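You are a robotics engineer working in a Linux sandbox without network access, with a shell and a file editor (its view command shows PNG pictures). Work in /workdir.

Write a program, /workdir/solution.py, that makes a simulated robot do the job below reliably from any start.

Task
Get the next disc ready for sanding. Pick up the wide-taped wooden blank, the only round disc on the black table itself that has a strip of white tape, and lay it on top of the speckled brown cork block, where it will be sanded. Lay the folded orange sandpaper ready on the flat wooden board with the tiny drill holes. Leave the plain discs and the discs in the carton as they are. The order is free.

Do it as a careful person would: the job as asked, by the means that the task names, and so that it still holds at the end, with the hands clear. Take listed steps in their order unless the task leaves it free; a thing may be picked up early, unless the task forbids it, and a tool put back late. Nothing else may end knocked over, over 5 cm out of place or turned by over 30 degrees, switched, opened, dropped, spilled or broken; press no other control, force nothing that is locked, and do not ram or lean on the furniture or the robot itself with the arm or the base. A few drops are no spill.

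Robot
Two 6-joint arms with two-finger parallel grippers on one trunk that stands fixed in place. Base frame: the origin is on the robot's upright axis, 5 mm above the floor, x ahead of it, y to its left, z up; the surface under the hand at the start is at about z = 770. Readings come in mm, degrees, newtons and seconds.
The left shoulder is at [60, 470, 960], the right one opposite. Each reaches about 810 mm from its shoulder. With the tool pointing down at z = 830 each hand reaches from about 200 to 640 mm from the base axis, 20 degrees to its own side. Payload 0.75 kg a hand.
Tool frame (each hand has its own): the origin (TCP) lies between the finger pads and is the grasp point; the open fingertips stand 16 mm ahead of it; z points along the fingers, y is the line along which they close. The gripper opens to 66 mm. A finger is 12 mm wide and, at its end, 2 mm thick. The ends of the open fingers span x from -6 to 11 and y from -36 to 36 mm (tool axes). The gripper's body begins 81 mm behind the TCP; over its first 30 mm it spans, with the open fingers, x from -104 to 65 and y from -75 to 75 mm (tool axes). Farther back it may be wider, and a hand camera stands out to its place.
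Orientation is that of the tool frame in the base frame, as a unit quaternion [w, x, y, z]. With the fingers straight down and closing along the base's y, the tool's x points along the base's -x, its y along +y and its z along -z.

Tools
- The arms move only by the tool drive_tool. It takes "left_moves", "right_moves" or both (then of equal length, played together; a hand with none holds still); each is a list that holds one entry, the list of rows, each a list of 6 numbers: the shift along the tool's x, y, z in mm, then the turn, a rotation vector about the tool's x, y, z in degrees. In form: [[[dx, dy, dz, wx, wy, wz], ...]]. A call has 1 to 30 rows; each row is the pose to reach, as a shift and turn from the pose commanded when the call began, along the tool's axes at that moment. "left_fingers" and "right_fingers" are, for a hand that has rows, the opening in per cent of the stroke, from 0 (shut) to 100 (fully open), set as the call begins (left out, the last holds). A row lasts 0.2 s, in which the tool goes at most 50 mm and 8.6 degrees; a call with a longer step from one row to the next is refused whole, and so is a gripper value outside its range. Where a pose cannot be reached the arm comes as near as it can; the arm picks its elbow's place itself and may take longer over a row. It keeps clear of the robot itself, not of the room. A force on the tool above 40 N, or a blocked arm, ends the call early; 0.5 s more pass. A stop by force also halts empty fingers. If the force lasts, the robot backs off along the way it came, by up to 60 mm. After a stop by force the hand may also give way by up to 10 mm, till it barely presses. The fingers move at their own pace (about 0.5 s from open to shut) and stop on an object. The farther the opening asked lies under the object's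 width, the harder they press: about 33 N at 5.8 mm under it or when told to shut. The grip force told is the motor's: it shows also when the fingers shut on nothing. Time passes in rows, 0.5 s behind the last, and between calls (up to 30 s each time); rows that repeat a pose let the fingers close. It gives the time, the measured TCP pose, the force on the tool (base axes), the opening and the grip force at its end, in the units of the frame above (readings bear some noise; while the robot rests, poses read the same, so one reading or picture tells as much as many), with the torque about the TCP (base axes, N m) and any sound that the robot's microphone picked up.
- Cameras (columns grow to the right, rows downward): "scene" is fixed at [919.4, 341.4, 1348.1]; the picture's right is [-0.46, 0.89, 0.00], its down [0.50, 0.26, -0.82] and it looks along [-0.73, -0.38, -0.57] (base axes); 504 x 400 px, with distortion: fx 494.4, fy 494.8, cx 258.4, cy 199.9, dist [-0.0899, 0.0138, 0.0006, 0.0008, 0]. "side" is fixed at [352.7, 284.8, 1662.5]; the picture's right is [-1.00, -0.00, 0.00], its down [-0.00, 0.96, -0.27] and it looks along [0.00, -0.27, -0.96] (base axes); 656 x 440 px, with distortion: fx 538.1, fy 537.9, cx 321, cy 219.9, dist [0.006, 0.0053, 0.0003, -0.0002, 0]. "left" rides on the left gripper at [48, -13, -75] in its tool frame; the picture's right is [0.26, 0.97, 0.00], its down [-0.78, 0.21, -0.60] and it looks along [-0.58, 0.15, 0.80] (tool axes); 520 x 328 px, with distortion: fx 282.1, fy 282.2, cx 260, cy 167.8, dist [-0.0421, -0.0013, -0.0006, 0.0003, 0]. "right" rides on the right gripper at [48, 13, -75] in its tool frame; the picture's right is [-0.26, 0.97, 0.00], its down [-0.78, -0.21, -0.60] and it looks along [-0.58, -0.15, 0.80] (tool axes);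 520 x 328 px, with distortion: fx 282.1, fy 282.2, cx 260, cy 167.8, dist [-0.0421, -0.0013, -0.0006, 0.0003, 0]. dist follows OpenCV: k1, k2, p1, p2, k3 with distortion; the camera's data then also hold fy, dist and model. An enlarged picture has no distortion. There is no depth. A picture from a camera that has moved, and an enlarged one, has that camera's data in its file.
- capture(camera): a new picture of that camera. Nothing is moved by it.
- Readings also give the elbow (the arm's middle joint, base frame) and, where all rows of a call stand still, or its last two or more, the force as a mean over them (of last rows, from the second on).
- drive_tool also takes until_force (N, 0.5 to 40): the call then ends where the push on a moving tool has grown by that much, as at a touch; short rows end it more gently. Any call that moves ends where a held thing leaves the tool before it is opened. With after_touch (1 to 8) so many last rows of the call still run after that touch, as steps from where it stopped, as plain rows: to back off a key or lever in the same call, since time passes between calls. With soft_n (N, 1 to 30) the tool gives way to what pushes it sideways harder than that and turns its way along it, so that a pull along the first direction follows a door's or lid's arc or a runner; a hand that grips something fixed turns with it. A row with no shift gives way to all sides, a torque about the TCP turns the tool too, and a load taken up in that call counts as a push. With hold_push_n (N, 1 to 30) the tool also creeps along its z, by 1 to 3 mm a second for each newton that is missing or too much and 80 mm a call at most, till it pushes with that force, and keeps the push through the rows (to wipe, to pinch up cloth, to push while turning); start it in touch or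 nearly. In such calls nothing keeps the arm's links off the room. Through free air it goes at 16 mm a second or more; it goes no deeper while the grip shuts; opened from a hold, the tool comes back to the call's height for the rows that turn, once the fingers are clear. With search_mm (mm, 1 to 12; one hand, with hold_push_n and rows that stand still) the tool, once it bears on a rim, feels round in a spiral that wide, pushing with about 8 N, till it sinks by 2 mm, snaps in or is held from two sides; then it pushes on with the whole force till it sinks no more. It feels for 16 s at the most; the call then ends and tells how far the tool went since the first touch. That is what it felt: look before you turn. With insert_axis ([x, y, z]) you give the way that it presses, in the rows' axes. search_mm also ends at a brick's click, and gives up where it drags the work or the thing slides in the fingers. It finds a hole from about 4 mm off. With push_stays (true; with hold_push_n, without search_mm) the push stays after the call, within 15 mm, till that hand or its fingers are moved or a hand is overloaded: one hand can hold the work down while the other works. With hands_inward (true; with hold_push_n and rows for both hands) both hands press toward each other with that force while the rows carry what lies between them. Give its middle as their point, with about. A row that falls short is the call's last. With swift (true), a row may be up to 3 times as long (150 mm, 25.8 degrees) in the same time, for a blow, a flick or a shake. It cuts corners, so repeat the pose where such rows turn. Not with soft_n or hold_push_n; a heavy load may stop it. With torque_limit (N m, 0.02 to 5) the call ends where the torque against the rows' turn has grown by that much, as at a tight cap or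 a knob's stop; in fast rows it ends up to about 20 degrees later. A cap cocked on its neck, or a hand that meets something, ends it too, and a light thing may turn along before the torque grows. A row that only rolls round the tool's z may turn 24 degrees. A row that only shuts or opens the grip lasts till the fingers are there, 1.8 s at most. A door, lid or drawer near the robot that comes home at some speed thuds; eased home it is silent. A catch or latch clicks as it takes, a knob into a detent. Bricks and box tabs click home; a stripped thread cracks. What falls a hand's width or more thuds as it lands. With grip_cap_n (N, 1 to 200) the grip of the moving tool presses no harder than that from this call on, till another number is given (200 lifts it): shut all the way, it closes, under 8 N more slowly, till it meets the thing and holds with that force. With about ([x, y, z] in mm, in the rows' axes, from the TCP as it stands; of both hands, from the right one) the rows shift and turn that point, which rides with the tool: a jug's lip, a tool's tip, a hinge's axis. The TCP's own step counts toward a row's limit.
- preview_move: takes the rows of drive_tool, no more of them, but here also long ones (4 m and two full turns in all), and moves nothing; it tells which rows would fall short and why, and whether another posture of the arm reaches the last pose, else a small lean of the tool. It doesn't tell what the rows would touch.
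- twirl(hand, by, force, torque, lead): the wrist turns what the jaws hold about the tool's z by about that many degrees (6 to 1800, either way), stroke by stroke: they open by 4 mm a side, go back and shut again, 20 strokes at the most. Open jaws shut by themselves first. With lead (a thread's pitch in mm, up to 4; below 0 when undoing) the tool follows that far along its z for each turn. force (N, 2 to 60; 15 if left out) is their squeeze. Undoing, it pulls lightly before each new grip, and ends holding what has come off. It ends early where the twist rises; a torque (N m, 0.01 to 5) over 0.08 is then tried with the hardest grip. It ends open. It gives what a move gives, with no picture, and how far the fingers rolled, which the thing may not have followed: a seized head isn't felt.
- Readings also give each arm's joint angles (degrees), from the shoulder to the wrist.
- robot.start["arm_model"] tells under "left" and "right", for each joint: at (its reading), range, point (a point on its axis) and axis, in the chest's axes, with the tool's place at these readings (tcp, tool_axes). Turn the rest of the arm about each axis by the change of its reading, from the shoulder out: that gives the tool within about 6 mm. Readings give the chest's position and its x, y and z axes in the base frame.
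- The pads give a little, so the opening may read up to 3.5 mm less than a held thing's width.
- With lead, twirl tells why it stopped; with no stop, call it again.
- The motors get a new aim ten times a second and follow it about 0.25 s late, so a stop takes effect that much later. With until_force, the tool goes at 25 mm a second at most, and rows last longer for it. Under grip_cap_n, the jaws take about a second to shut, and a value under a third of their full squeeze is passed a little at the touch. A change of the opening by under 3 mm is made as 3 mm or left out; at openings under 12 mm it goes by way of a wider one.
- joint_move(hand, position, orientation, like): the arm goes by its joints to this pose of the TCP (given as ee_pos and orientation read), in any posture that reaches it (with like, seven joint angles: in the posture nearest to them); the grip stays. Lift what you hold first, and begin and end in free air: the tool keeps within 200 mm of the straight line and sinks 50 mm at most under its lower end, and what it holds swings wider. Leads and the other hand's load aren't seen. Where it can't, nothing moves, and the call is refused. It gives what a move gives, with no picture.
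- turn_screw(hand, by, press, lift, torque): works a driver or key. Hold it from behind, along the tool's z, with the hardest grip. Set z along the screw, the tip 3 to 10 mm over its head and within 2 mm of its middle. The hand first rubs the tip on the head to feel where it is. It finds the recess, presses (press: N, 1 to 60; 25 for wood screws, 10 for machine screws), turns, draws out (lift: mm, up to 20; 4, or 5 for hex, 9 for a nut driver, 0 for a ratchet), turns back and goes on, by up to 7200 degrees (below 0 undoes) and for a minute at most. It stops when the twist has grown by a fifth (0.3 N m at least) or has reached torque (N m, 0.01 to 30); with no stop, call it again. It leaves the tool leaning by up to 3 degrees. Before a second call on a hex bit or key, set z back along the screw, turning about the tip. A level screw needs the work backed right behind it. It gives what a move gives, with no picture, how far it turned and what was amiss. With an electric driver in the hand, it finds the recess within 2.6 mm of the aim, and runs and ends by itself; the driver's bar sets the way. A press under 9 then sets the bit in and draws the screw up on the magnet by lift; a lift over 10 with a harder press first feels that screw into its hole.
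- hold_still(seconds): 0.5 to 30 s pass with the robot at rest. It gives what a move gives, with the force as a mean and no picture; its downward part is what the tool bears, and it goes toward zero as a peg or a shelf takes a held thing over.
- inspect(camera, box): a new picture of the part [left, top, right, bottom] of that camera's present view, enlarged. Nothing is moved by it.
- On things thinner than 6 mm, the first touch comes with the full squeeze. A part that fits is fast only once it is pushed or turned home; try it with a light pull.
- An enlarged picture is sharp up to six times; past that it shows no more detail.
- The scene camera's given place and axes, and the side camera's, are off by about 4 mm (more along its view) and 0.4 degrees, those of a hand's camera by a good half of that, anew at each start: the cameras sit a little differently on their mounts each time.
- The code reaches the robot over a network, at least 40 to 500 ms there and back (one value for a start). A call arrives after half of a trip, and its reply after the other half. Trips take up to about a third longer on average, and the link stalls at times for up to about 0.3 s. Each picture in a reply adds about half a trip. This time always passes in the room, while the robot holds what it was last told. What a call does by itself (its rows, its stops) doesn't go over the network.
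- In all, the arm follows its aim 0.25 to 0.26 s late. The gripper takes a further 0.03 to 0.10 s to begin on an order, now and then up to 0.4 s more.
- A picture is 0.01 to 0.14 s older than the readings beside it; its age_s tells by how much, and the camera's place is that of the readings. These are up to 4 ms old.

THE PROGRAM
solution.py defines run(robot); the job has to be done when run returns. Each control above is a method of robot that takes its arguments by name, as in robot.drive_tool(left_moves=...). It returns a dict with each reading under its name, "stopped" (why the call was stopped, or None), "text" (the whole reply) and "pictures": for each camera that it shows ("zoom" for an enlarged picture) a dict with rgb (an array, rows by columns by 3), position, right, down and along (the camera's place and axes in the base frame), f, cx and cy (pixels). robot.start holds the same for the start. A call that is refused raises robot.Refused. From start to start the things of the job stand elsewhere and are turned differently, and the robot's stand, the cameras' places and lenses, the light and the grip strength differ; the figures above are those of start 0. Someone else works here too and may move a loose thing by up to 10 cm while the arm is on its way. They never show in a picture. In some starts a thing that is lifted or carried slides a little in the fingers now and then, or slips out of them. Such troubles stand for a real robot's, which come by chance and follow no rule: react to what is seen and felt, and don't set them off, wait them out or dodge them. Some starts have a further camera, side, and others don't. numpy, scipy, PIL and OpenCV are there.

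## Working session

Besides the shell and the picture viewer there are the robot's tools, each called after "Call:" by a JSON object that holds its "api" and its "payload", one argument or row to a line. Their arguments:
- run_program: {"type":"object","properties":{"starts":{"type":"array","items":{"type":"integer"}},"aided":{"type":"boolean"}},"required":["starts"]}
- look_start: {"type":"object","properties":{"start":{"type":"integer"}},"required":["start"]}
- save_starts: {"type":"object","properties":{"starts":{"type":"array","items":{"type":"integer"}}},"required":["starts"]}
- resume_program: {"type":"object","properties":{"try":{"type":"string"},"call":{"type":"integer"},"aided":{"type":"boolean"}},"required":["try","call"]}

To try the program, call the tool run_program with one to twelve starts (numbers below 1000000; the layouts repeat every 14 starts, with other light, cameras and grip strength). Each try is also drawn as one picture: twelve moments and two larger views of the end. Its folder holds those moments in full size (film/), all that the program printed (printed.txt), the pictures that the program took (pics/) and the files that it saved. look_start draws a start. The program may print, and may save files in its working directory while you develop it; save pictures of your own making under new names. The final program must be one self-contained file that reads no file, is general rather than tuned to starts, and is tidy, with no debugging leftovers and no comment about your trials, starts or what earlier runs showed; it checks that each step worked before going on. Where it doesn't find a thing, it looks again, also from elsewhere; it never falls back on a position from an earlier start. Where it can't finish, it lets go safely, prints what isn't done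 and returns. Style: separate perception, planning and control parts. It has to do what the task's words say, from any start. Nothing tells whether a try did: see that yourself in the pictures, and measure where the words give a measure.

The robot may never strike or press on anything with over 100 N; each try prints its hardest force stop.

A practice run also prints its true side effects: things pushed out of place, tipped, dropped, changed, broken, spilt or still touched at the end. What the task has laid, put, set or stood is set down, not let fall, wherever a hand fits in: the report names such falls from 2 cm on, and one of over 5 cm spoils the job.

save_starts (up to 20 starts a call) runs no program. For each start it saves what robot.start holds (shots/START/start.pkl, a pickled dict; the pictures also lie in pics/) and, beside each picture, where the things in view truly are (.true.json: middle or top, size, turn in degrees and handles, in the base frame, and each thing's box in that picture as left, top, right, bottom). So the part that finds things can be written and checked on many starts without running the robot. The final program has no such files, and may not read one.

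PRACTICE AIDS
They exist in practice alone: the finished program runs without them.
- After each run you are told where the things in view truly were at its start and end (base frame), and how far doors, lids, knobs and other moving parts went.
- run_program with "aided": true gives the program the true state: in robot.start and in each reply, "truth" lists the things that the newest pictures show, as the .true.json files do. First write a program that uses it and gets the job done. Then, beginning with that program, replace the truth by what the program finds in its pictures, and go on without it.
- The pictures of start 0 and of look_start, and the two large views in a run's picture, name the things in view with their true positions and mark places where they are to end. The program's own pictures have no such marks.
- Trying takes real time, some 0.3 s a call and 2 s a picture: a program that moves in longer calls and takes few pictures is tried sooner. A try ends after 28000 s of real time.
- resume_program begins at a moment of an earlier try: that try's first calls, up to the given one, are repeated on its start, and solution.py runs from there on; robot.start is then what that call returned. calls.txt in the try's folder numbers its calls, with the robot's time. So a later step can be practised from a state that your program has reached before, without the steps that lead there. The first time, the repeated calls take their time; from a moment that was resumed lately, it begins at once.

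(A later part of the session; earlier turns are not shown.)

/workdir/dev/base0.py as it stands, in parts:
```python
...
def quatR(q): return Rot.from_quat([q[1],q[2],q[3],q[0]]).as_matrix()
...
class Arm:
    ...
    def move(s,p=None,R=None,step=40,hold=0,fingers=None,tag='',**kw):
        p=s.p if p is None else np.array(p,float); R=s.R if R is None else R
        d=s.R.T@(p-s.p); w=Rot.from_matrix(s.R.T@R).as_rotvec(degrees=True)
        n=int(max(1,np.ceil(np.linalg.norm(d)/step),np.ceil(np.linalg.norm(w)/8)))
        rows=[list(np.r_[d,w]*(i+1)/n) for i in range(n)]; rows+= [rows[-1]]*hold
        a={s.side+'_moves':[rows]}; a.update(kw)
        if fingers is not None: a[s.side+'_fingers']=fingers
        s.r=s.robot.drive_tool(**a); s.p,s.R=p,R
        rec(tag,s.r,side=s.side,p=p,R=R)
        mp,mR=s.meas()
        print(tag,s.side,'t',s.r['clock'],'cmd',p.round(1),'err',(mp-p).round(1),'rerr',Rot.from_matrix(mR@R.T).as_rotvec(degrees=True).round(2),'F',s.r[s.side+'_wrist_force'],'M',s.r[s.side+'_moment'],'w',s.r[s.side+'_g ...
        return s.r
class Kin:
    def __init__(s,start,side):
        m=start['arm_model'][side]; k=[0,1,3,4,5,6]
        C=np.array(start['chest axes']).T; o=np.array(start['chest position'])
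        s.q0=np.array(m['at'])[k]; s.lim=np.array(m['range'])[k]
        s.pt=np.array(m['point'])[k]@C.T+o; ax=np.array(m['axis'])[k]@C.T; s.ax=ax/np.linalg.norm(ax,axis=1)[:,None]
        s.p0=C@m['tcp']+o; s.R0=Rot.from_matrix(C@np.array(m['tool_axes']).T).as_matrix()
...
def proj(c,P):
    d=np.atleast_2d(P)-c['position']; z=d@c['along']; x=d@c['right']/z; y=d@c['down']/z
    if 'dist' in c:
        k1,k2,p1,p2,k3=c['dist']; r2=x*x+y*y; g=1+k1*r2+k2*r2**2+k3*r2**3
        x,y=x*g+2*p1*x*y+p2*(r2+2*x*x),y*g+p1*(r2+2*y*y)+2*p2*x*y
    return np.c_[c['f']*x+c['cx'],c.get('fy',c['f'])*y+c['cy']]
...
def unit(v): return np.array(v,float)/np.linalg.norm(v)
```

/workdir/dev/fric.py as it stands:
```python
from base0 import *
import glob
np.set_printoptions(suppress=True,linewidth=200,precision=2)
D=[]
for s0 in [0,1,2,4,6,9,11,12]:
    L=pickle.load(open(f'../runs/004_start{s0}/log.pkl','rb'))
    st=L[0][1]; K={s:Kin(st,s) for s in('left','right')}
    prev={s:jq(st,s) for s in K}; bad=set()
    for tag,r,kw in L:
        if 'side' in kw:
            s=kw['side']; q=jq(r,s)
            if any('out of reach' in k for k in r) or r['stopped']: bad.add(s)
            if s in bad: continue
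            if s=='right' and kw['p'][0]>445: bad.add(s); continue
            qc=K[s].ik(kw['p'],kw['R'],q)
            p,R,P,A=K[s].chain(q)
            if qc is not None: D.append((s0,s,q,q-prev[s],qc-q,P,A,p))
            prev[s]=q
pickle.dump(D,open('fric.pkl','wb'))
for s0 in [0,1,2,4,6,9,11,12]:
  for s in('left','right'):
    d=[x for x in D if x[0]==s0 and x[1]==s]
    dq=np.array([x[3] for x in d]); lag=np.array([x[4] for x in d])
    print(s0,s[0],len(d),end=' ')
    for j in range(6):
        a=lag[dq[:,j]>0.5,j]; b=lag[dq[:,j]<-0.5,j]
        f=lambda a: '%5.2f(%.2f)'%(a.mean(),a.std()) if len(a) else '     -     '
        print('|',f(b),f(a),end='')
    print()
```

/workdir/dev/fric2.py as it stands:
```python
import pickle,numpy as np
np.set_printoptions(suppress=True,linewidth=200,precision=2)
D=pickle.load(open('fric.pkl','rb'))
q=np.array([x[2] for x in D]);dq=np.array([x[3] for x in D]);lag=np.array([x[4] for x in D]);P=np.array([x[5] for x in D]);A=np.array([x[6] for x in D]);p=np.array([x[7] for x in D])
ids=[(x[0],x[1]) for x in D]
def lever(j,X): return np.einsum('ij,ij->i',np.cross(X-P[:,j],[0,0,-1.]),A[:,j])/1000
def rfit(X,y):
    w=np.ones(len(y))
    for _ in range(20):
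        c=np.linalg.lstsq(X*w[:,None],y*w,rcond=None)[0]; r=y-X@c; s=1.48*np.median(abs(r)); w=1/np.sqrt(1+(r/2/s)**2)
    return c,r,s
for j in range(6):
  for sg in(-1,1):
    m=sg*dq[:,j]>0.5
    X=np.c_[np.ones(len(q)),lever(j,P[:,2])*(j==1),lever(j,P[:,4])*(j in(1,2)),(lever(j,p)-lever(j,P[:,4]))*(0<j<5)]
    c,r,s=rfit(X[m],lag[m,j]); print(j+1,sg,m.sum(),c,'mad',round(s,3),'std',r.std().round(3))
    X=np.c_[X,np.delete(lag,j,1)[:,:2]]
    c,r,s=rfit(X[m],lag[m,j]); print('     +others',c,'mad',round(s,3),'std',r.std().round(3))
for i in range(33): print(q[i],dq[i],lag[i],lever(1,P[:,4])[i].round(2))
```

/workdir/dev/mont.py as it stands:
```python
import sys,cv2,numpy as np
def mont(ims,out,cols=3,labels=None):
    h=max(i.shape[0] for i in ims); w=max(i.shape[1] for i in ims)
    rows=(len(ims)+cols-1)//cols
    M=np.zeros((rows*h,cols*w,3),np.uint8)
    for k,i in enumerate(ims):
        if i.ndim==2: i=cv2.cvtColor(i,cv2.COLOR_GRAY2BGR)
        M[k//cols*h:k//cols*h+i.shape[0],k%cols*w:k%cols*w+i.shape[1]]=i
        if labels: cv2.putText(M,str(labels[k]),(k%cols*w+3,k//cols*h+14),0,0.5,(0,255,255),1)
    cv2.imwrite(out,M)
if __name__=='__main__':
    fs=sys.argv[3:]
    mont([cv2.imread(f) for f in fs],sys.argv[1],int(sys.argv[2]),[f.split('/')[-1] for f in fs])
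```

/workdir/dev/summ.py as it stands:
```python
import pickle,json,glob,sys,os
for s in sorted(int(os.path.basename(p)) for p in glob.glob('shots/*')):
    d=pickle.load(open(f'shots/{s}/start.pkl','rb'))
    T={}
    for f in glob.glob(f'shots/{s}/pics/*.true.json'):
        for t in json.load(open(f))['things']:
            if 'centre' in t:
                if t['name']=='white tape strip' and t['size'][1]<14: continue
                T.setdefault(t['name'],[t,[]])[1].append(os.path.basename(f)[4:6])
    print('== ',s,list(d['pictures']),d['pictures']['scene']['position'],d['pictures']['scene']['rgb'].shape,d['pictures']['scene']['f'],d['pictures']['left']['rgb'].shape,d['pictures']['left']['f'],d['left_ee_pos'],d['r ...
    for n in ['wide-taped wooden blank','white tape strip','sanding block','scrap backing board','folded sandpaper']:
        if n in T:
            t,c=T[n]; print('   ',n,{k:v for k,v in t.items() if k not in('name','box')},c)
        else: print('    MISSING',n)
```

```bash
cd /workdir/dev; sed -e 's/\[0,1,2,4,6,9,11,12\]/[0,1,2,3]/; s/004_start/005_start/; /kw\[.p.\]\[0\]>445/d' fric.py | sed "s/if qc is not None: D/if qc is not None and tag=='wiggle': D/" > fric5.py; python3 fric5.py; python3 fric2.py | head -24 | grep -v others; python3 - <<'E'
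from base0 import *
import cv2
from mont import mont
L=pickle.load(open('../runs/005_start0/log.pkl','rb'))
ims=[]
for t,r,kw in L:
    if t=='jm': print(r['clock'],np.array(r[kw['side']+'_ee_pos'])-kw['p'], r['text'].split('\n')[-1])
    if t=='geo' and 'zoom' in r['pictures']:
        c=r['pictures']['zoom']; a=kw['arm']; R=quatR(a['left_orientation']); p=np.array(a['left_ee_pos'])
        v=unit(p-c['position']); k=0 if abs(R[:,0]@v)<abs(R[:,1]@v) else 1
        A,Z=np.meshgrid(np.arange(-125,125,.4),np.arange(-240,40,.4),indexing='ij')
        u=proj(c,p+A.reshape(-1,1)*R[:,k]+Z.reshape(-1,1)*R[:,2]).astype(np.float32).reshape(*A.shape,2)
        o=cv2.remap(c['rgb'][:,:,::-1],u[...,0],u[...,1],cv2.INTER_CUBIC); o=(255*(o/255.)**.5).astype(np.uint8)
        for g in range(-120,121,20): cv2.line(o,(0,int((g+125)/.4)),(700,int((g+125)/.4)),(0,200,0) if g else (0,0,255),1); cv2.putText(o,'xy'[k]+str(g),(0,int((g+125)/.4)),0,.4,(255,255,0))
        for g in range(-220,41,20): cv2.line(o,(int((g+240)/.4),0),(int((g+240)/.4),700),(0,200,0) if g else (0,0,255),1); cv2.putText(o,str(g),(int((g+240)/.4),620),0,.4,(255,255,0))
        ims.append(o)
    if t=='fing': ims.append(r['pictures']['left']['rgb'][:,:,::-1])
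mont(ims[:4],'m.png',2); mont(ims[4:],'m2.png',3)
E
```

```text
0 l 36 | -0.10(0.08)  0.12(0.10)| -2.55(0.20) -0.34(0.14)| -0.86(0.32) -0.16(0.21)| -0.06(0.53)  0.19(0.29)| -0.28(0.23)  0.12(0.24)| -0.19(0.43)  0.16(0.48)
0 r 36 | -0.08(0.10)  0.07(0.06)| -2.65(0.35) -0.27(0.15)| -0.86(0.32) -0.24(0.29)| -0.15(0.20) -0.04(0.24)| -0.28(0.27)  0.20(0.28)| -0.01(0.27)  0.28(0.22)
1 l 36 | -0.18(0.07)  0.12(0.07)| -2.68(0.28) -0.39(0.09)| -0.75(0.15) -0.11(0.13)|  0.08(0.37)  0.04(0.19)| -0.38(0.20)  0.12(0.22)| -0.14(0.24)  0.01(0.23)
1 r 36 | -0.19(0.07)  0.09(0.07)| -2.68(0.32) -0.23(0.08)| -1.01(0.18) -0.23(0.33)| -0.15(0.21)  0.27(0.24)| -0.14(0.18)  0.26(0.29)| -0.07(0.29)  0.11(0.30)
2 l 36 | -0.14(0.07)  0.11(0.08)| -2.79(0.21) -0.23(0.11)| -0.79(0.17) -0.22(0.29)| -0.23(0.29)  0.09(0.21)| -0.24(0.30)  0.17(0.20)| -0.16(0.39)  0.06(0.21)
2 r 36 | -0.17(0.09)  0.14(0.07)| -2.48(0.27) -0.23(0.09)| -0.90(0.29) -0.27(0.28)| -0.02(0.23)  0.16(0.15)| -0.12(0.22)  0.16(0.27)| -0.19(0.20)  0.06(0.22)
3 l 36 | -0.10(0.06)  0.14(0.08)| -2.74(0.31) -0.19(0.17)| -0.60(0.15) -0.07(0.21)| -0.12(0.25)  0.04(0.31)| -0.32(0.12)  0.03(0.25)|  0.00(0.27)  0.04(0.39)
3 r 36 | -0.13(0.08)  0.09(0.07)| -2.58(0.31) -0.21(0.14)| -0.63(0.32) -0.15(0.31)| -0.06(0.33)  0.11(0.20)| -0.40(0.21)  0.10(0.29)| -0.05(0.30)  0.09(0.23)
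1 -1 83 [-0.14  0.    0.    0.  ] mad 0.07 std 0.086
1 1 86 [0.11 0.   0.   0.  ] mad 0.088 std 0.081
2 -1 85 [-0.7  -1.16 -3.19 -1.87] mad 0.144 std 0.144
2 1 89 [-0.12 -0.81  0.15 -0.54] mad 0.121 std 0.133
3 -1 104 [-0.15  0.   -2.23 -0.25] mad 0.246 std 0.278
3 1 88 [ 2.   -0.   -7.37 -0.73] mad 0.222 std 0.252
4 -1 105 [-0.11  0.    0.   -1.17] mad 0.197 std 0.335
4 1 107 [  0.07   0.     0.   -12.5 ] mad 0.209 std 0.249
5 -1 107 [-0.18  0.    0.   -1.02] mad 0.244 std 0.239
5 1 113 [ 0.26  0.    0.   -1.88] mad 0.228 std 0.238
6 -1 114 [-0.12  0.    0.    0.  ] mad 0.257 std 0.323
6 1 118 [0.1 0.  0.  0. ] mad 0.255 std 0.298
1.3 [ 2.  -2.3 -6. ] chest axes: [[1.0, 0.0, 0.0], [0.0, 1.0, 0.0], [0.0, 0.0, 1.0]]
2.8 [ 2.6  3.4 -6.5] chest axes: [[1.0, 0.0, 0.0], [0.0, 1.0, 0.0], [0.0, 0.0, 1.0]]
27.7 [  0.1  -1.3 -11.1] chest axes: [[1.0, 0.0, 0.0], [0.0, 1.0, 0.0], [0.0, 0.0, 1.0]]
107.6 [ 3.  -2.9 -6.2] chest axes: [[1.0, 0.0001, 0.0], [-0.0001, 1.0, 0.0], [0.0, 0.0, 1.0]]
188.9 [ 3.4  2.2 -6.9] chest axes: [[1.0, -0.0001, 0.0], [0.0001, 1.0, 0.0], [0.0, 0.0, 1.0]]
```

View /workdir/dev/m.png

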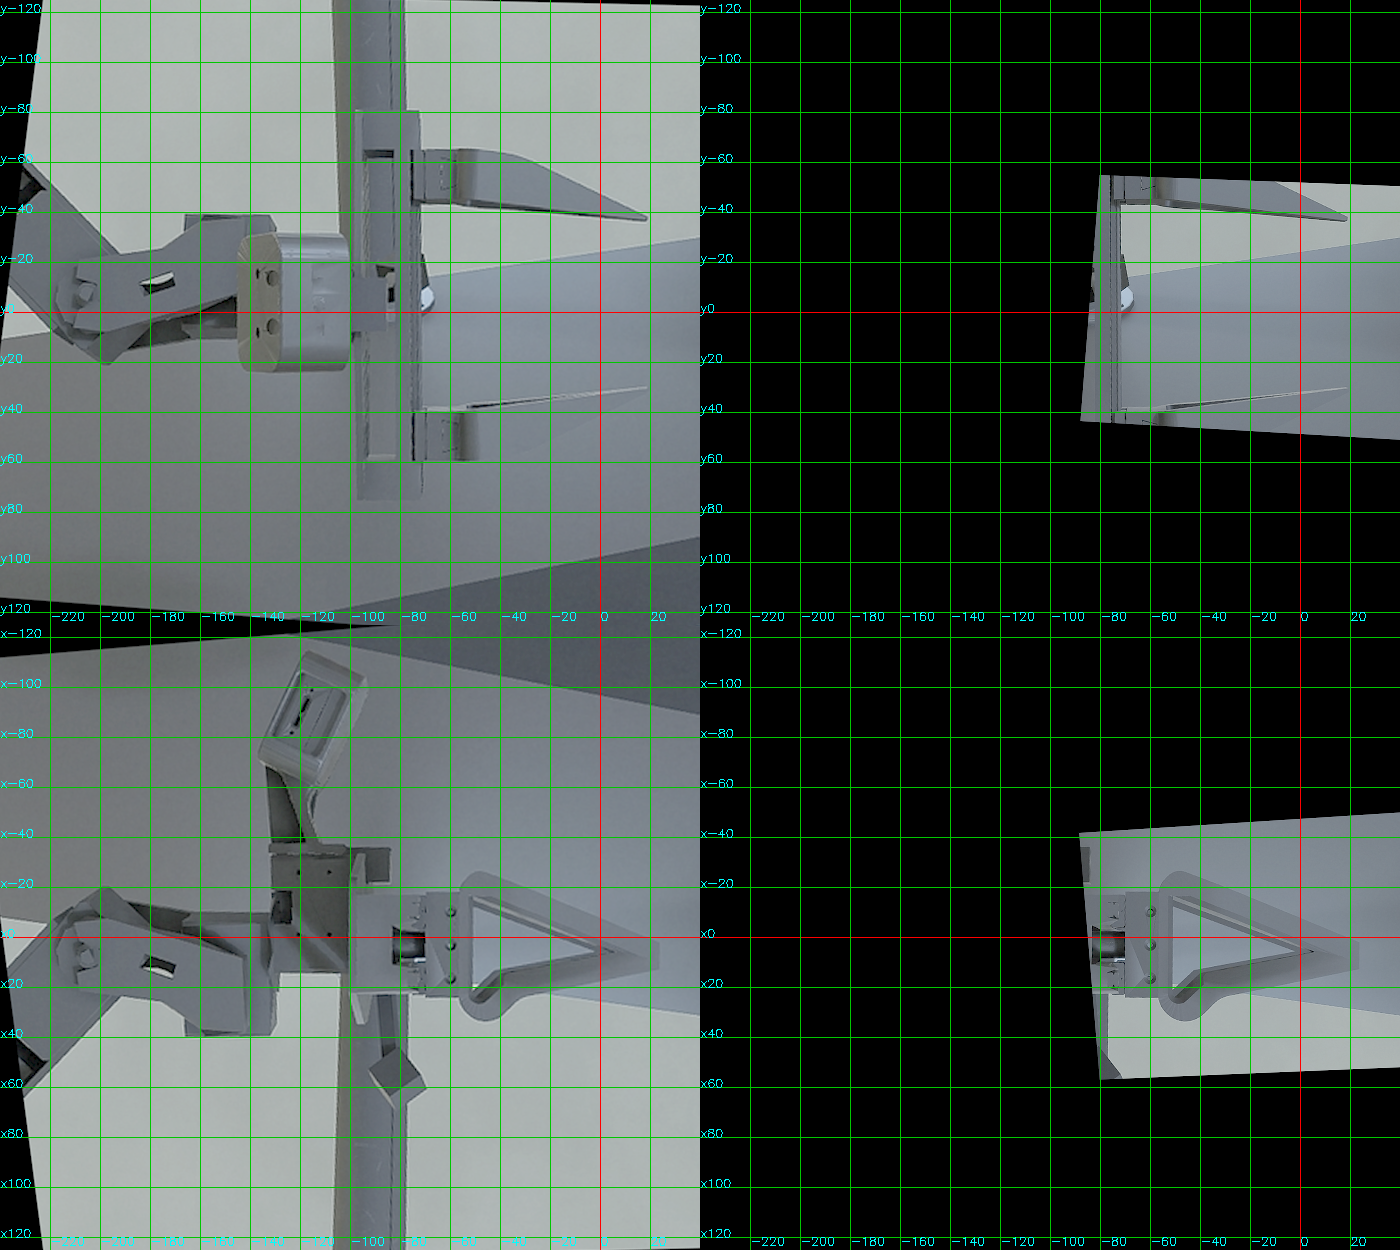

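View /workdir/dev/m2.png

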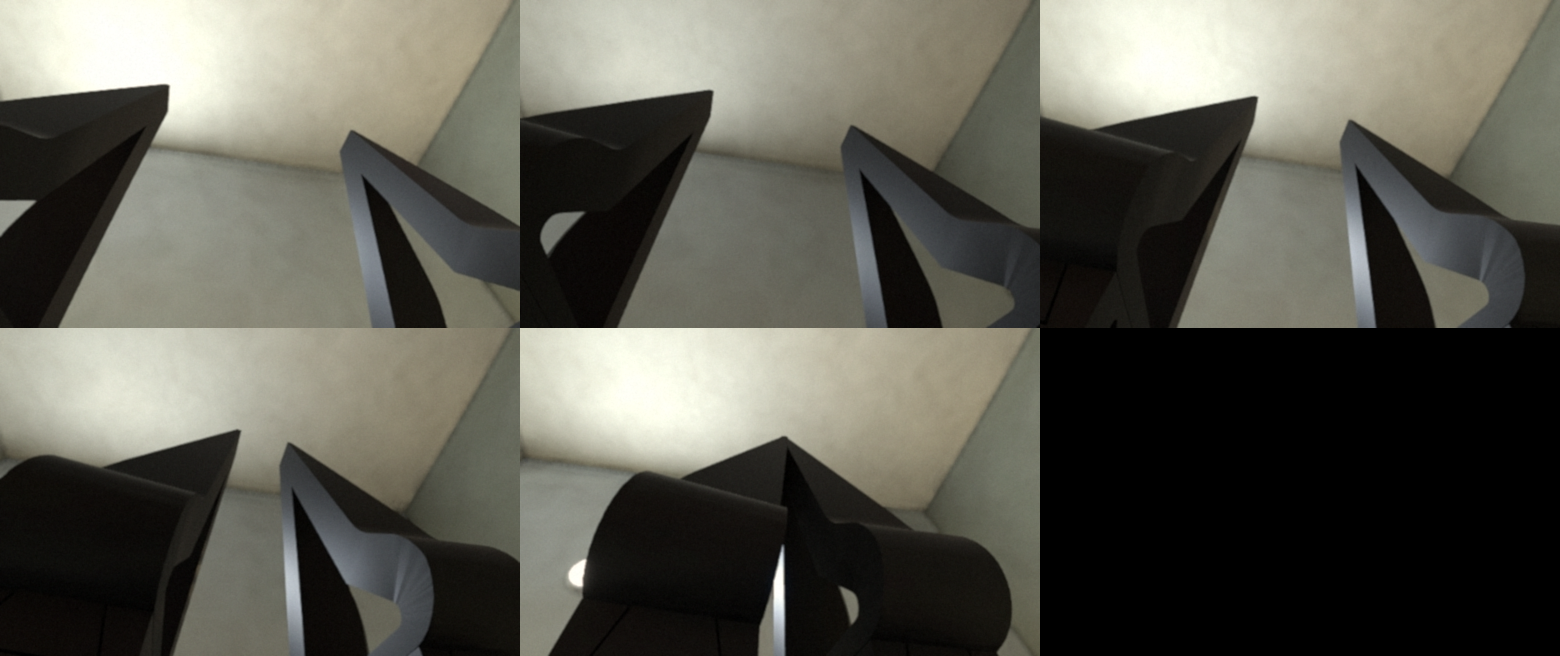

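Call:
{"api": "save_starts", "payload": {
  "starts": [20,21,22,23,24,25,26,27,28,29,30,31,32,33,34,35,36,37,38,39]
}}

```text
shots/20: start.pkl, pics/000_scene.true.json, pics/000_right.true.json, pics/000_left.true.json, pics/000_side.true.json
shots/21: start.pkl, pics/000_scene.true.json, pics/000_right.true.json, pics/000_left.true.json, pics/000_side.true.json
shots/22: start.pkl, pics/000_scene.true.json, pics/000_right.true.json, pics/000_left.true.json, pics/000_side.true.json
shots/23: start.pkl, pics/000_scene.true.json, pics/000_right.true.json, pics/000_left.true.json, pics/000_side.true.json
shots/24: start.pkl, pics/000_scene.true.json, pics/000_right.true.json, pics/000_left.true.json, pics/000_side.true.json
shots/25: start.pkl, pics/000_scene.true.json, pics/000_right.true.json, pics/000_left.true.json, pics/000_side.true.json
shots/26: start.pkl, pics/000_scene.true.json, pics/000_right.true.json, pics/000_left.true.json, pics/000_side.true.json
shots/27: start.pkl, pics/000_scene.true.json, pics/000_right.true.json, pics/000_left.true.json, pics/000_side.true.json
shots/28: start.pkl, pics/000_scene.true.json, pics/000_right.true.json, pics/000_left.true.json, pics/000_side.true.json
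shots/29: start.pkl, pics/000_scene.true.json, pics/000_right.true.json, pics/000_left.true.json, pics/000_side.true.json
shots/30: start.pkl, pics/000_scene.true.json, pics/000_right.true.json, pics/000_left.true.json, pics/000_side.true.json
shots/31: start.pkl, pics/000_scene.true.json, pics/000_right.true.json, pics/000_left.true.json, pics/000_side.true.json
shots/32: start.pkl, pics/000_scene.true.json, pics/000_right.true.json, pics/000_left.true.json, pics/000_side.true.json
shots/33: start.pkl, pics/000_scene.true.json, pics/000_right.true.json, pics/000_left.true.json, pics/000_side.true.json
shots/34: start.pkl, pics/000_scene.true.json, pics/000_right.true.json, pics/000_left.true.json, pics/000_side.true.json
shots/35: start.pkl, pics/000_scene.true.json, pics/000_right.true.json, pics/000_left.true.json, pics/000_side.true.json
shots/36: start.pkl, pics/000_scene.true.json, pics/000_right.true.json, pics/000_left.true.json, pics/000_side.true.json
shots/37: start.pkl, pics/000_scene.true.json, pics/000_right.true.json, pics/000_left.true.json, pics/000_side.true.json
shots/38: start.pkl, pics/000_scene.true.json, pics/000_right.true.json, pics/000_left.true.json, pics/000_side.true.json
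shots/39: start.pkl, pics/000_scene.true.json, pics/000_right.true.json, pics/000_left.true.json, pics/000_side.true.json
```

Call:
{"api": "save_starts", "payload": {
  "starts": [5040,15041,25042,35043,45044,55045,165046,275047,385048,495049,505050,615051,725052,835053,945054,999055,100056,200057,300058,400059]
}}

```text
shots/5040: start.pkl, pics/000_scene.true.json, pics/000_right.true.json, pics/000_left.true.json, pics/000_side.true.json
shots/15041: start.pkl, pics/000_scene.true.json, pics/000_right.true.json, pics/000_left.true.json, pics/000_side.true.json
shots/25042: start.pkl, pics/000_scene.true.json, pics/000_right.true.json, pics/000_left.true.json, pics/000_side.true.json
shots/35043: start.pkl, pics/000_scene.true.json, pics/000_right.true.json, pics/000_left.true.json, pics/000_side.true.json
shots/45044: start.pkl, pics/000_scene.true.json, pics/000_right.true.json, pics/000_left.true.json, pics/000_side.true.json
shots/55045: start.pkl, pics/000_scene.true.json, pics/000_right.true.json, pics/000_left.true.json, pics/000_side.true.json
shots/165046: start.pkl, pics/000_scene.true.json, pics/000_right.true.json, pics/000_left.true.json, pics/000_side.true.json
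shots/275047: start.pkl, pics/000_scene.true.json, pics/000_right.true.json, pics/000_left.true.json, pics/000_side.true.json
shots/385048: start.pkl, pics/000_scene.true.json, pics/000_right.true.json, pics/000_left.true.json, pics/000_side.true.json
shots/495049: start.pkl, pics/000_scene.true.json, pics/000_right.true.json, pics/000_left.true.json, pics/000_side.true.json
shots/505050: start.pkl, pics/000_scene.true.json, pics/000_right.true.json, pics/000_left.true.json, pics/000_side.true.json
shots/615051: start.pkl, pics/000_scene.true.json, pics/000_right.true.json, pics/000_left.true.json, pics/000_side.true.json
shots/725052: start.pkl, pics/000_scene.true.json, pics/000_right.true.json, pics/000_left.true.json, pics/000_side.true.json
shots/835053: start.pkl, pics/000_scene.true.json, pics/000_right.true.json, pics/000_left.true.json, pics/000_side.true.json
shots/945054: start.pkl, pics/000_scene.true.json, pics/000_right.true.json, pics/000_left.true.json, pics/000_side.true.json
shots/999055: start.pkl, pics/000_scene.true.json, pics/000_right.true.json, pics/000_left.true.json, pics/000_side.true.json
shots/100056: start.pkl, pics/000_scene.true.json, pics/000_right.true.json, pics/000_left.true.json, pics/000_side.true.json
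shots/200057: start.pkl, pics/000_scene.true.json, pics/000_right.true.json, pics/000_left.true.json, pics/000_side.true.json
shots/300058: start.pkl, pics/000_scene.true.json, pics/000_right.true.json, pics/000_left.true.json, pics/000_side.true.json
shots/400059: start.pkl, pics/000_scene.true.json, pics/000_right.true.json, pics/000_left.true.json, pics/000_side.true.json
```

```bash
cd /workdir; python3 dev/summ.py | grep -A1 '^==' | grep -v '^--' | paste - - | sed 's/(400, 504, 3)//; s/(328, 520, 3) 282.1//' | cut -c1-215 | tail -40
```

```text
==  20 ['scene', 'right', 'left', 'side'] [ 954.5   41.4 1455.4]  448.5  [277.9, 81.9, 1070.0] [368.3, -197.9, 1027.5] [-0.0, -0.2, 960.1]	    wide-taped wooden blank {'centre': [437.0, -64.0, 783.0], 'size': [50.0,
==  21 ['scene', 'right', 'left', 'side'] [1176.   447.8 1571.2]  494.4  [389.7, 150.8, 962.2] [327.1, -135.1, 1010.1] [-0.1, 0.0, 960.1]	    wide-taped wooden blank {'centre': [419.0, -11.0, 783.0], 'size': [50.0, 
==  22 ['scene', 'right', 'left', 'side'] [-180.2  476.9 1348.3]  494.4  [338.4, 244.5, 1046.6] [332.2, -123.0, 994.4] [0.0, -0.0, 959.9]	    wide-taped wooden blank {'centre': [408.0, 78.0, 780.0], 'size': [50.0, 5
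==  23 ['scene', 'right', 'left', 'side'] [ 797.3  182.6 1488.2]  447.4  [357.7, 216.3, 989.4] [284.1, -57.5, 1026.8] [0.1, -0.1, 960.2]	    wide-taped wooden blank {'centre': [352.0, 44.0, 768.0], 'size': [50.0, 50
==  24 ['scene', 'right', 'left', 'side'] [ 792.   371.3 1486. ]  481.2  [405.2, 269.7, 1055.1] [348.1, -62.6, 960.7] [-0.1, 0.0, 959.9]	    wide-taped wooden blank {'centre': [420.0, 116.0, 782.0], 'size': [50.0, 5
==  25 ['scene', 'right', 'left', 'side'] [ 754.8   39.7 1549.1]  410.4  [396.4, 240.6, 1033.9] [339.1, -99.8, 1003.4] [-0.0, -0.1, 959.8]	    wide-taped wooden blank {'centre': [380.0, 27.0, 774.0], 'size': [50.0, 
==  26 ['scene', 'right', 'left', 'side'] [ 875.3 -255.  1414.5]  427.6  [320.3, 151.1, 1040.0] [367.6, -199.2, 980.8] [0.1, -0.0, 960.1]	    wide-taped wooden blank {'centre': [417.0, -4.0, 779.0], 'size': [50.0, 5
==  27 ['scene', 'right', 'left', 'side'] [ 796.6 -175.3 1470.4]  444.8  [273.5, 97.7, 1069.8] [271.3, -102.1, 1058.8] [-0.0, 0.1, 960.0]	    wide-taped wooden blank {'centre': [353.0, 16.0, 778.0], 'size': [50.0, 5
==  28 ['scene', 'right', 'left', 'side'] [ 838.2 -330.9 1332. ]  432.6  [384.2, 164.3, 979.1] [280.3, -71.3, 1072.4] [0.0, 0.1, 959.9]	    wide-taped wooden blank {'centre': [384.0, 13.0, 771.0], 'size': [50.0, 50.
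==  29 ['scene', 'right', 'left', 'side'] [ 752.8   31.7 1536.7]  420.2  [327.9, 135.2, 1053.5] [312.1, -167.8, 1070.5] [0.1, -0.0, 960.0]	    wide-taped wooden blank {'centre': [409.0, 27.0, 767.0], 'size': [50.0, 
==  30 ['scene', 'right', 'left', 'side'] [ 727.3  -27.3 1555.6]  425.0  [338.1, 106.2, 1032.7] [349.4, -229.5, 1022.9] [0.1, -0.0, 959.9]	    wide-taped wooden blank {'centre': [367.0, -37.0, 777.0], 'size': [50.0,
==  31 ['scene', 'right', 'left', 'side'] [ 922.5  620.9 1639.3]  494.4  [273.3, 98.5, 1064.8] [323.4, -144.3, 1065.3] [0.1, 0.0, 960.0]	    wide-taped wooden blank {'centre': [424.0, -6.0, 782.0], 'size': [50.0, 50
==  32 ['scene', 'right', 'left', 'side'] [ 792.6  914.2 1466.7]  494.4  [361.8, 210.1, 1048.0] [344.1, -82.8, 978.7] [0.1, -0.1, 960.0]	    wide-taped wooden blank {'centre': [407.0, 86.0, 777.0], 'size': [50.0, 50
==  33 ['scene', 'right', 'left', 'side'] [ 828.8  270.4 1412.2]  477.4  [328.7, 133.2, 1045.6] [339.2, -101.4, 1004.4] [-0.2, 0.0, 959.9]	    wide-taped wooden blank {'centre': [378.0, 41.0, 782.0], 'size': [50.0, 
==  34 ['scene', 'right', 'left', 'side'] [ 523.  -509.1 1507.6]  452.0  [342.0, 90.1, 995.7] [266.9, -114.0, 1077.6] [0.0, -0.0, 960.0]	    wide-taped wooden blank {'centre': [437.0, -64.0, 783.0], 'size': [50.0, 5
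==  35 ['scene', 'right', 'left', 'side'] [ 933.4  277.  1381. ]  494.4  [334.5, 118.3, 1039.2] [323.7, -143.1, 1050.9] [-0.0, -0.0, 959.9]	    wide-taped wooden blank {'centre': [419.0, -11.0, 783.0], 'size': [50.0
==  36 ['scene', 'right', 'left', 'side'] [ 770.4   39.9 1549.7]  394.4  [363.3, 205.2, 990.3] [328.9, -131.6, 991.8] [0.0, 0.1, 959.9]	    wide-taped wooden blank {'centre': [408.0, 78.0, 780.0], 'size': [50.0, 50.
==  37 ['scene', 'right', 'left', 'side'] [ 804.3 -341.9 1301.6]  440.6  [402.7, 250.6, 1038.1] [278.4, -81.2, 1046.8] [-0.0, 0.1, 960.0]	    wide-taped wooden blank {'centre': [352.0, 44.0, 768.0], 'size': [50.0, 5
==  38 ['scene', 'right', 'left', 'side'] [ 727.7  501.7 1432.3]  494.4  [308.0, 176.1, 1084.0] [345.4, -78.6, 1007.5] [-0.1, 0.2, 960.0]	    wide-taped wooden blank {'centre': [420.0, 116.0, 782.0], 'size': [50.0, 
==  39 ['scene', 'right', 'left', 'side'] [ 446.2  530.2 1519.5]  462.6  [263.1, 123.1, 1072.9] [336.1, -108.0, 992.9] [0.1, -0.1, 960.0]	    wide-taped wooden blank {'centre': [380.0, 27.0, 774.0], 'size': [50.0, 5
==  5040 ['scene', 'right', 'left', 'side'] [ 945.6  760.4 1552.3]  494.4  [436.1, 266.7, 993.2] [377.4, -177.9, 974.5] [-0.0, -0.1, 960.2]	    wide-taped wooden blank {'centre': [384.0, 13.0, 771.0], 'size': [50.0,
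==  15041 ['scene', 'right', 'left', 'side'] [ 948.1  -80.8 1297. ]  465.5  [331.4, 125.9, 1033.8] [372.7, -189.8, 1016.6] [-0.1, -0.1, 960.0]	    wide-taped wooden blank {'centre': [378.0, 41.0, 782.0], 'size': [50
==  25042 ['scene', 'right', 'left', 'side'] [ 761.9  409.4 1473.2]  494.4  [366.6, 201.8, 1037.7] [340.5, -96.1, 1019.7] [-0.2, 0.1, 960.2]	    wide-taped wooden blank {'centre': [420.0, 116.0, 782.0], 'size': [50.
==  35043 ['scene', 'right', 'left', 'side'] [ 770.1 -151.2 1509.8]  395.6  [279.9, 78.6, 1058.2] [327.2, -134.5, 1011.7] [0.3, -0.1, 960.0]	    wide-taped wooden blank {'centre': [409.0, 27.0, 767.0], 'size': [50.0
==  45044 ['scene', 'right', 'left', 'side'] [ 883.8  263.4 1488.9]  477.1  [342.7, 87.4, 1003.8] [310.7, -170.2, 1051.7] [0.0, 0.0, 959.9]	    wide-taped wooden blank {'centre': [437.0, -64.0, 783.0], 'size': [50.0
==  55045 ['scene', 'right', 'left', 'side'] [1198.1  404.4 1497.7]  494.4  [366.1, 202.3, 1025.3] [336.1, -108.8, 994.9] [-0.0, 0.1, 959.9]	    wide-taped wooden blank {'centre': [380.0, 27.0, 774.0], 'size': [50.0
==  100056 ['scene', 'right', 'left', 'side'] [ 781.7  257.2 1488.9]  494.4  [336.0, 111.6, 981.8] [360.5, -212.0, 1051.1] [-0.0, -0.1, 960.2]	    wide-taped wooden blank {'centre': [417.0, -4.0, 779.0], 'size': [50
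==  165046 ['scene', 'right', 'left', 'side'] [ 855.6  454.1 1345.6]  494.4  [360.9, 210.9, 995.0] [333.5, -117.1, 983.4] [0.2, 0.1, 960.0]	    wide-taped wooden blank {'centre': [384.0, 13.0, 771.0], 'size': [50.0,
==  200057 ['scene', 'right', 'left', 'side'] [ 858.1 -175.2 1400.4]  412.7  [361.3, 210.6, 980.8] [269.8, -106.2, 1074.6] [-0.0, 0.1, 959.9]	    wide-taped wooden blank {'centre': [380.0, 27.0, 774.0], 'size': [50.
==  275047 ['scene', 'right', 'left', 'side'] [ 966.9  137.6 1340.1]  494.4  [328.5, 133.0, 1018.7] [270.2, -105.0, 1071.7] [0.0, 0.1, 960.1]	    wide-taped wooden blank {'centre': [424.0, -6.0, 782.0], 'size': [50.
==  300058 ['scene', 'right', 'left', 'side'] [-168.9  452.2 1395.3]  494.4  [312.4, 168.0, 1062.2] [340.3, -96.1, 983.8] [0.0, -0.0, 960.2]	    wide-taped wooden blank {'centre': [420.0, 116.0, 782.0], 'size': [50.
==  385048 ['scene', 'right', 'left', 'side'] [ 856.1  143.2 1544.7]  466.6  [341.7, 92.8, 1037.2] [370.0, -194.2, 1018.9] [0.1, -0.1, 959.9]	    wide-taped wooden blank {'centre': [437.0, -64.0, 783.0], 'size': [50
==  400059 ['scene', 'right', 'left', 'side'] [ 892.6  266.2 1351.1]  494.1  [373.9, 186.9, 1011.4] [328.1, -134.3, 1042.0] [0.2, -0.0, 960.2]	    wide-taped wooden blank {'centre': [352.0, 44.0, 768.0], 'size': [50
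==  495049 ['scene', 'right', 'left', 'side'] [ 878.5  443.2 1803.5]  494.4  [314.9, 162.8, 1061.2] [394.5, -138.0, 974.4] [0.1, -0.1, 960.1]	    wide-taped wooden blank {'centre': [352.0, 44.0, 768.0], 'size': [50.
==  505050 ['scene', 'right', 'left', 'side'] [ 946.   185.2 1378.2]  494.4  [366.5, 201.2, 979.2] [342.6, -87.1, 1020.6] [-0.1, 0.0, 960.1]	    wide-taped wooden blank {'centre': [384.0, 13.0, 771.0], 'size': [50.0
==  615051 ['scene', 'right', 'left', 'side'] [ 771.3  -92.2 1559.9]  393.2  [331.4, 126.0, 1011.9] [315.8, -160.5, 1057.9] [-0.0, -0.1, 959.8]	    wide-taped wooden blank {'centre': [424.0, -6.0, 782.0], 'size': [5
==  725052 ['scene', 'right', 'left', 'side'] [ 875.2   99.7 1539.9]  456.8  [332.8, 120.1, 995.9] [324.5, -142.0, 1018.7] [-0.1, 0.0, 960.0]	    wide-taped wooden blank {'centre': [437.0, -64.0, 783.0], 'size': [50
==  835053 ['scene', 'right', 'left', 'side'] [ 947.1  489.9 1728.8]  494.4  [411.7, 267.3, 1029.1] [278.1, -83.2, 1075.2] [0.0, 0.0, 960.0]	    wide-taped wooden blank {'centre': [352.0, 44.0, 768.0], 'size': [50.0
==  945054 ['scene', 'right', 'left', 'side'] [ 872.8  749.9 1526.6]  494.4  [334.4, 116.2, 1018.1] [315.7, -161.1, 1061.1] [0.1, 0.1, 960.0]	    wide-taped wooden blank {'centre': [417.0, -4.0, 779.0], 'size': [50.
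==  999055 ['scene', 'right', 'left', 'side'] [ 825.3   41.7 1470.1]  421.2  [337.3, 108.8, 1034.9] [377.1, -179.6, 990.2] [-0.2, 0.0, 960.0]	    wide-taped wooden blank {'centre': [409.0, 27.0, 767.0], 'size': [50.
```

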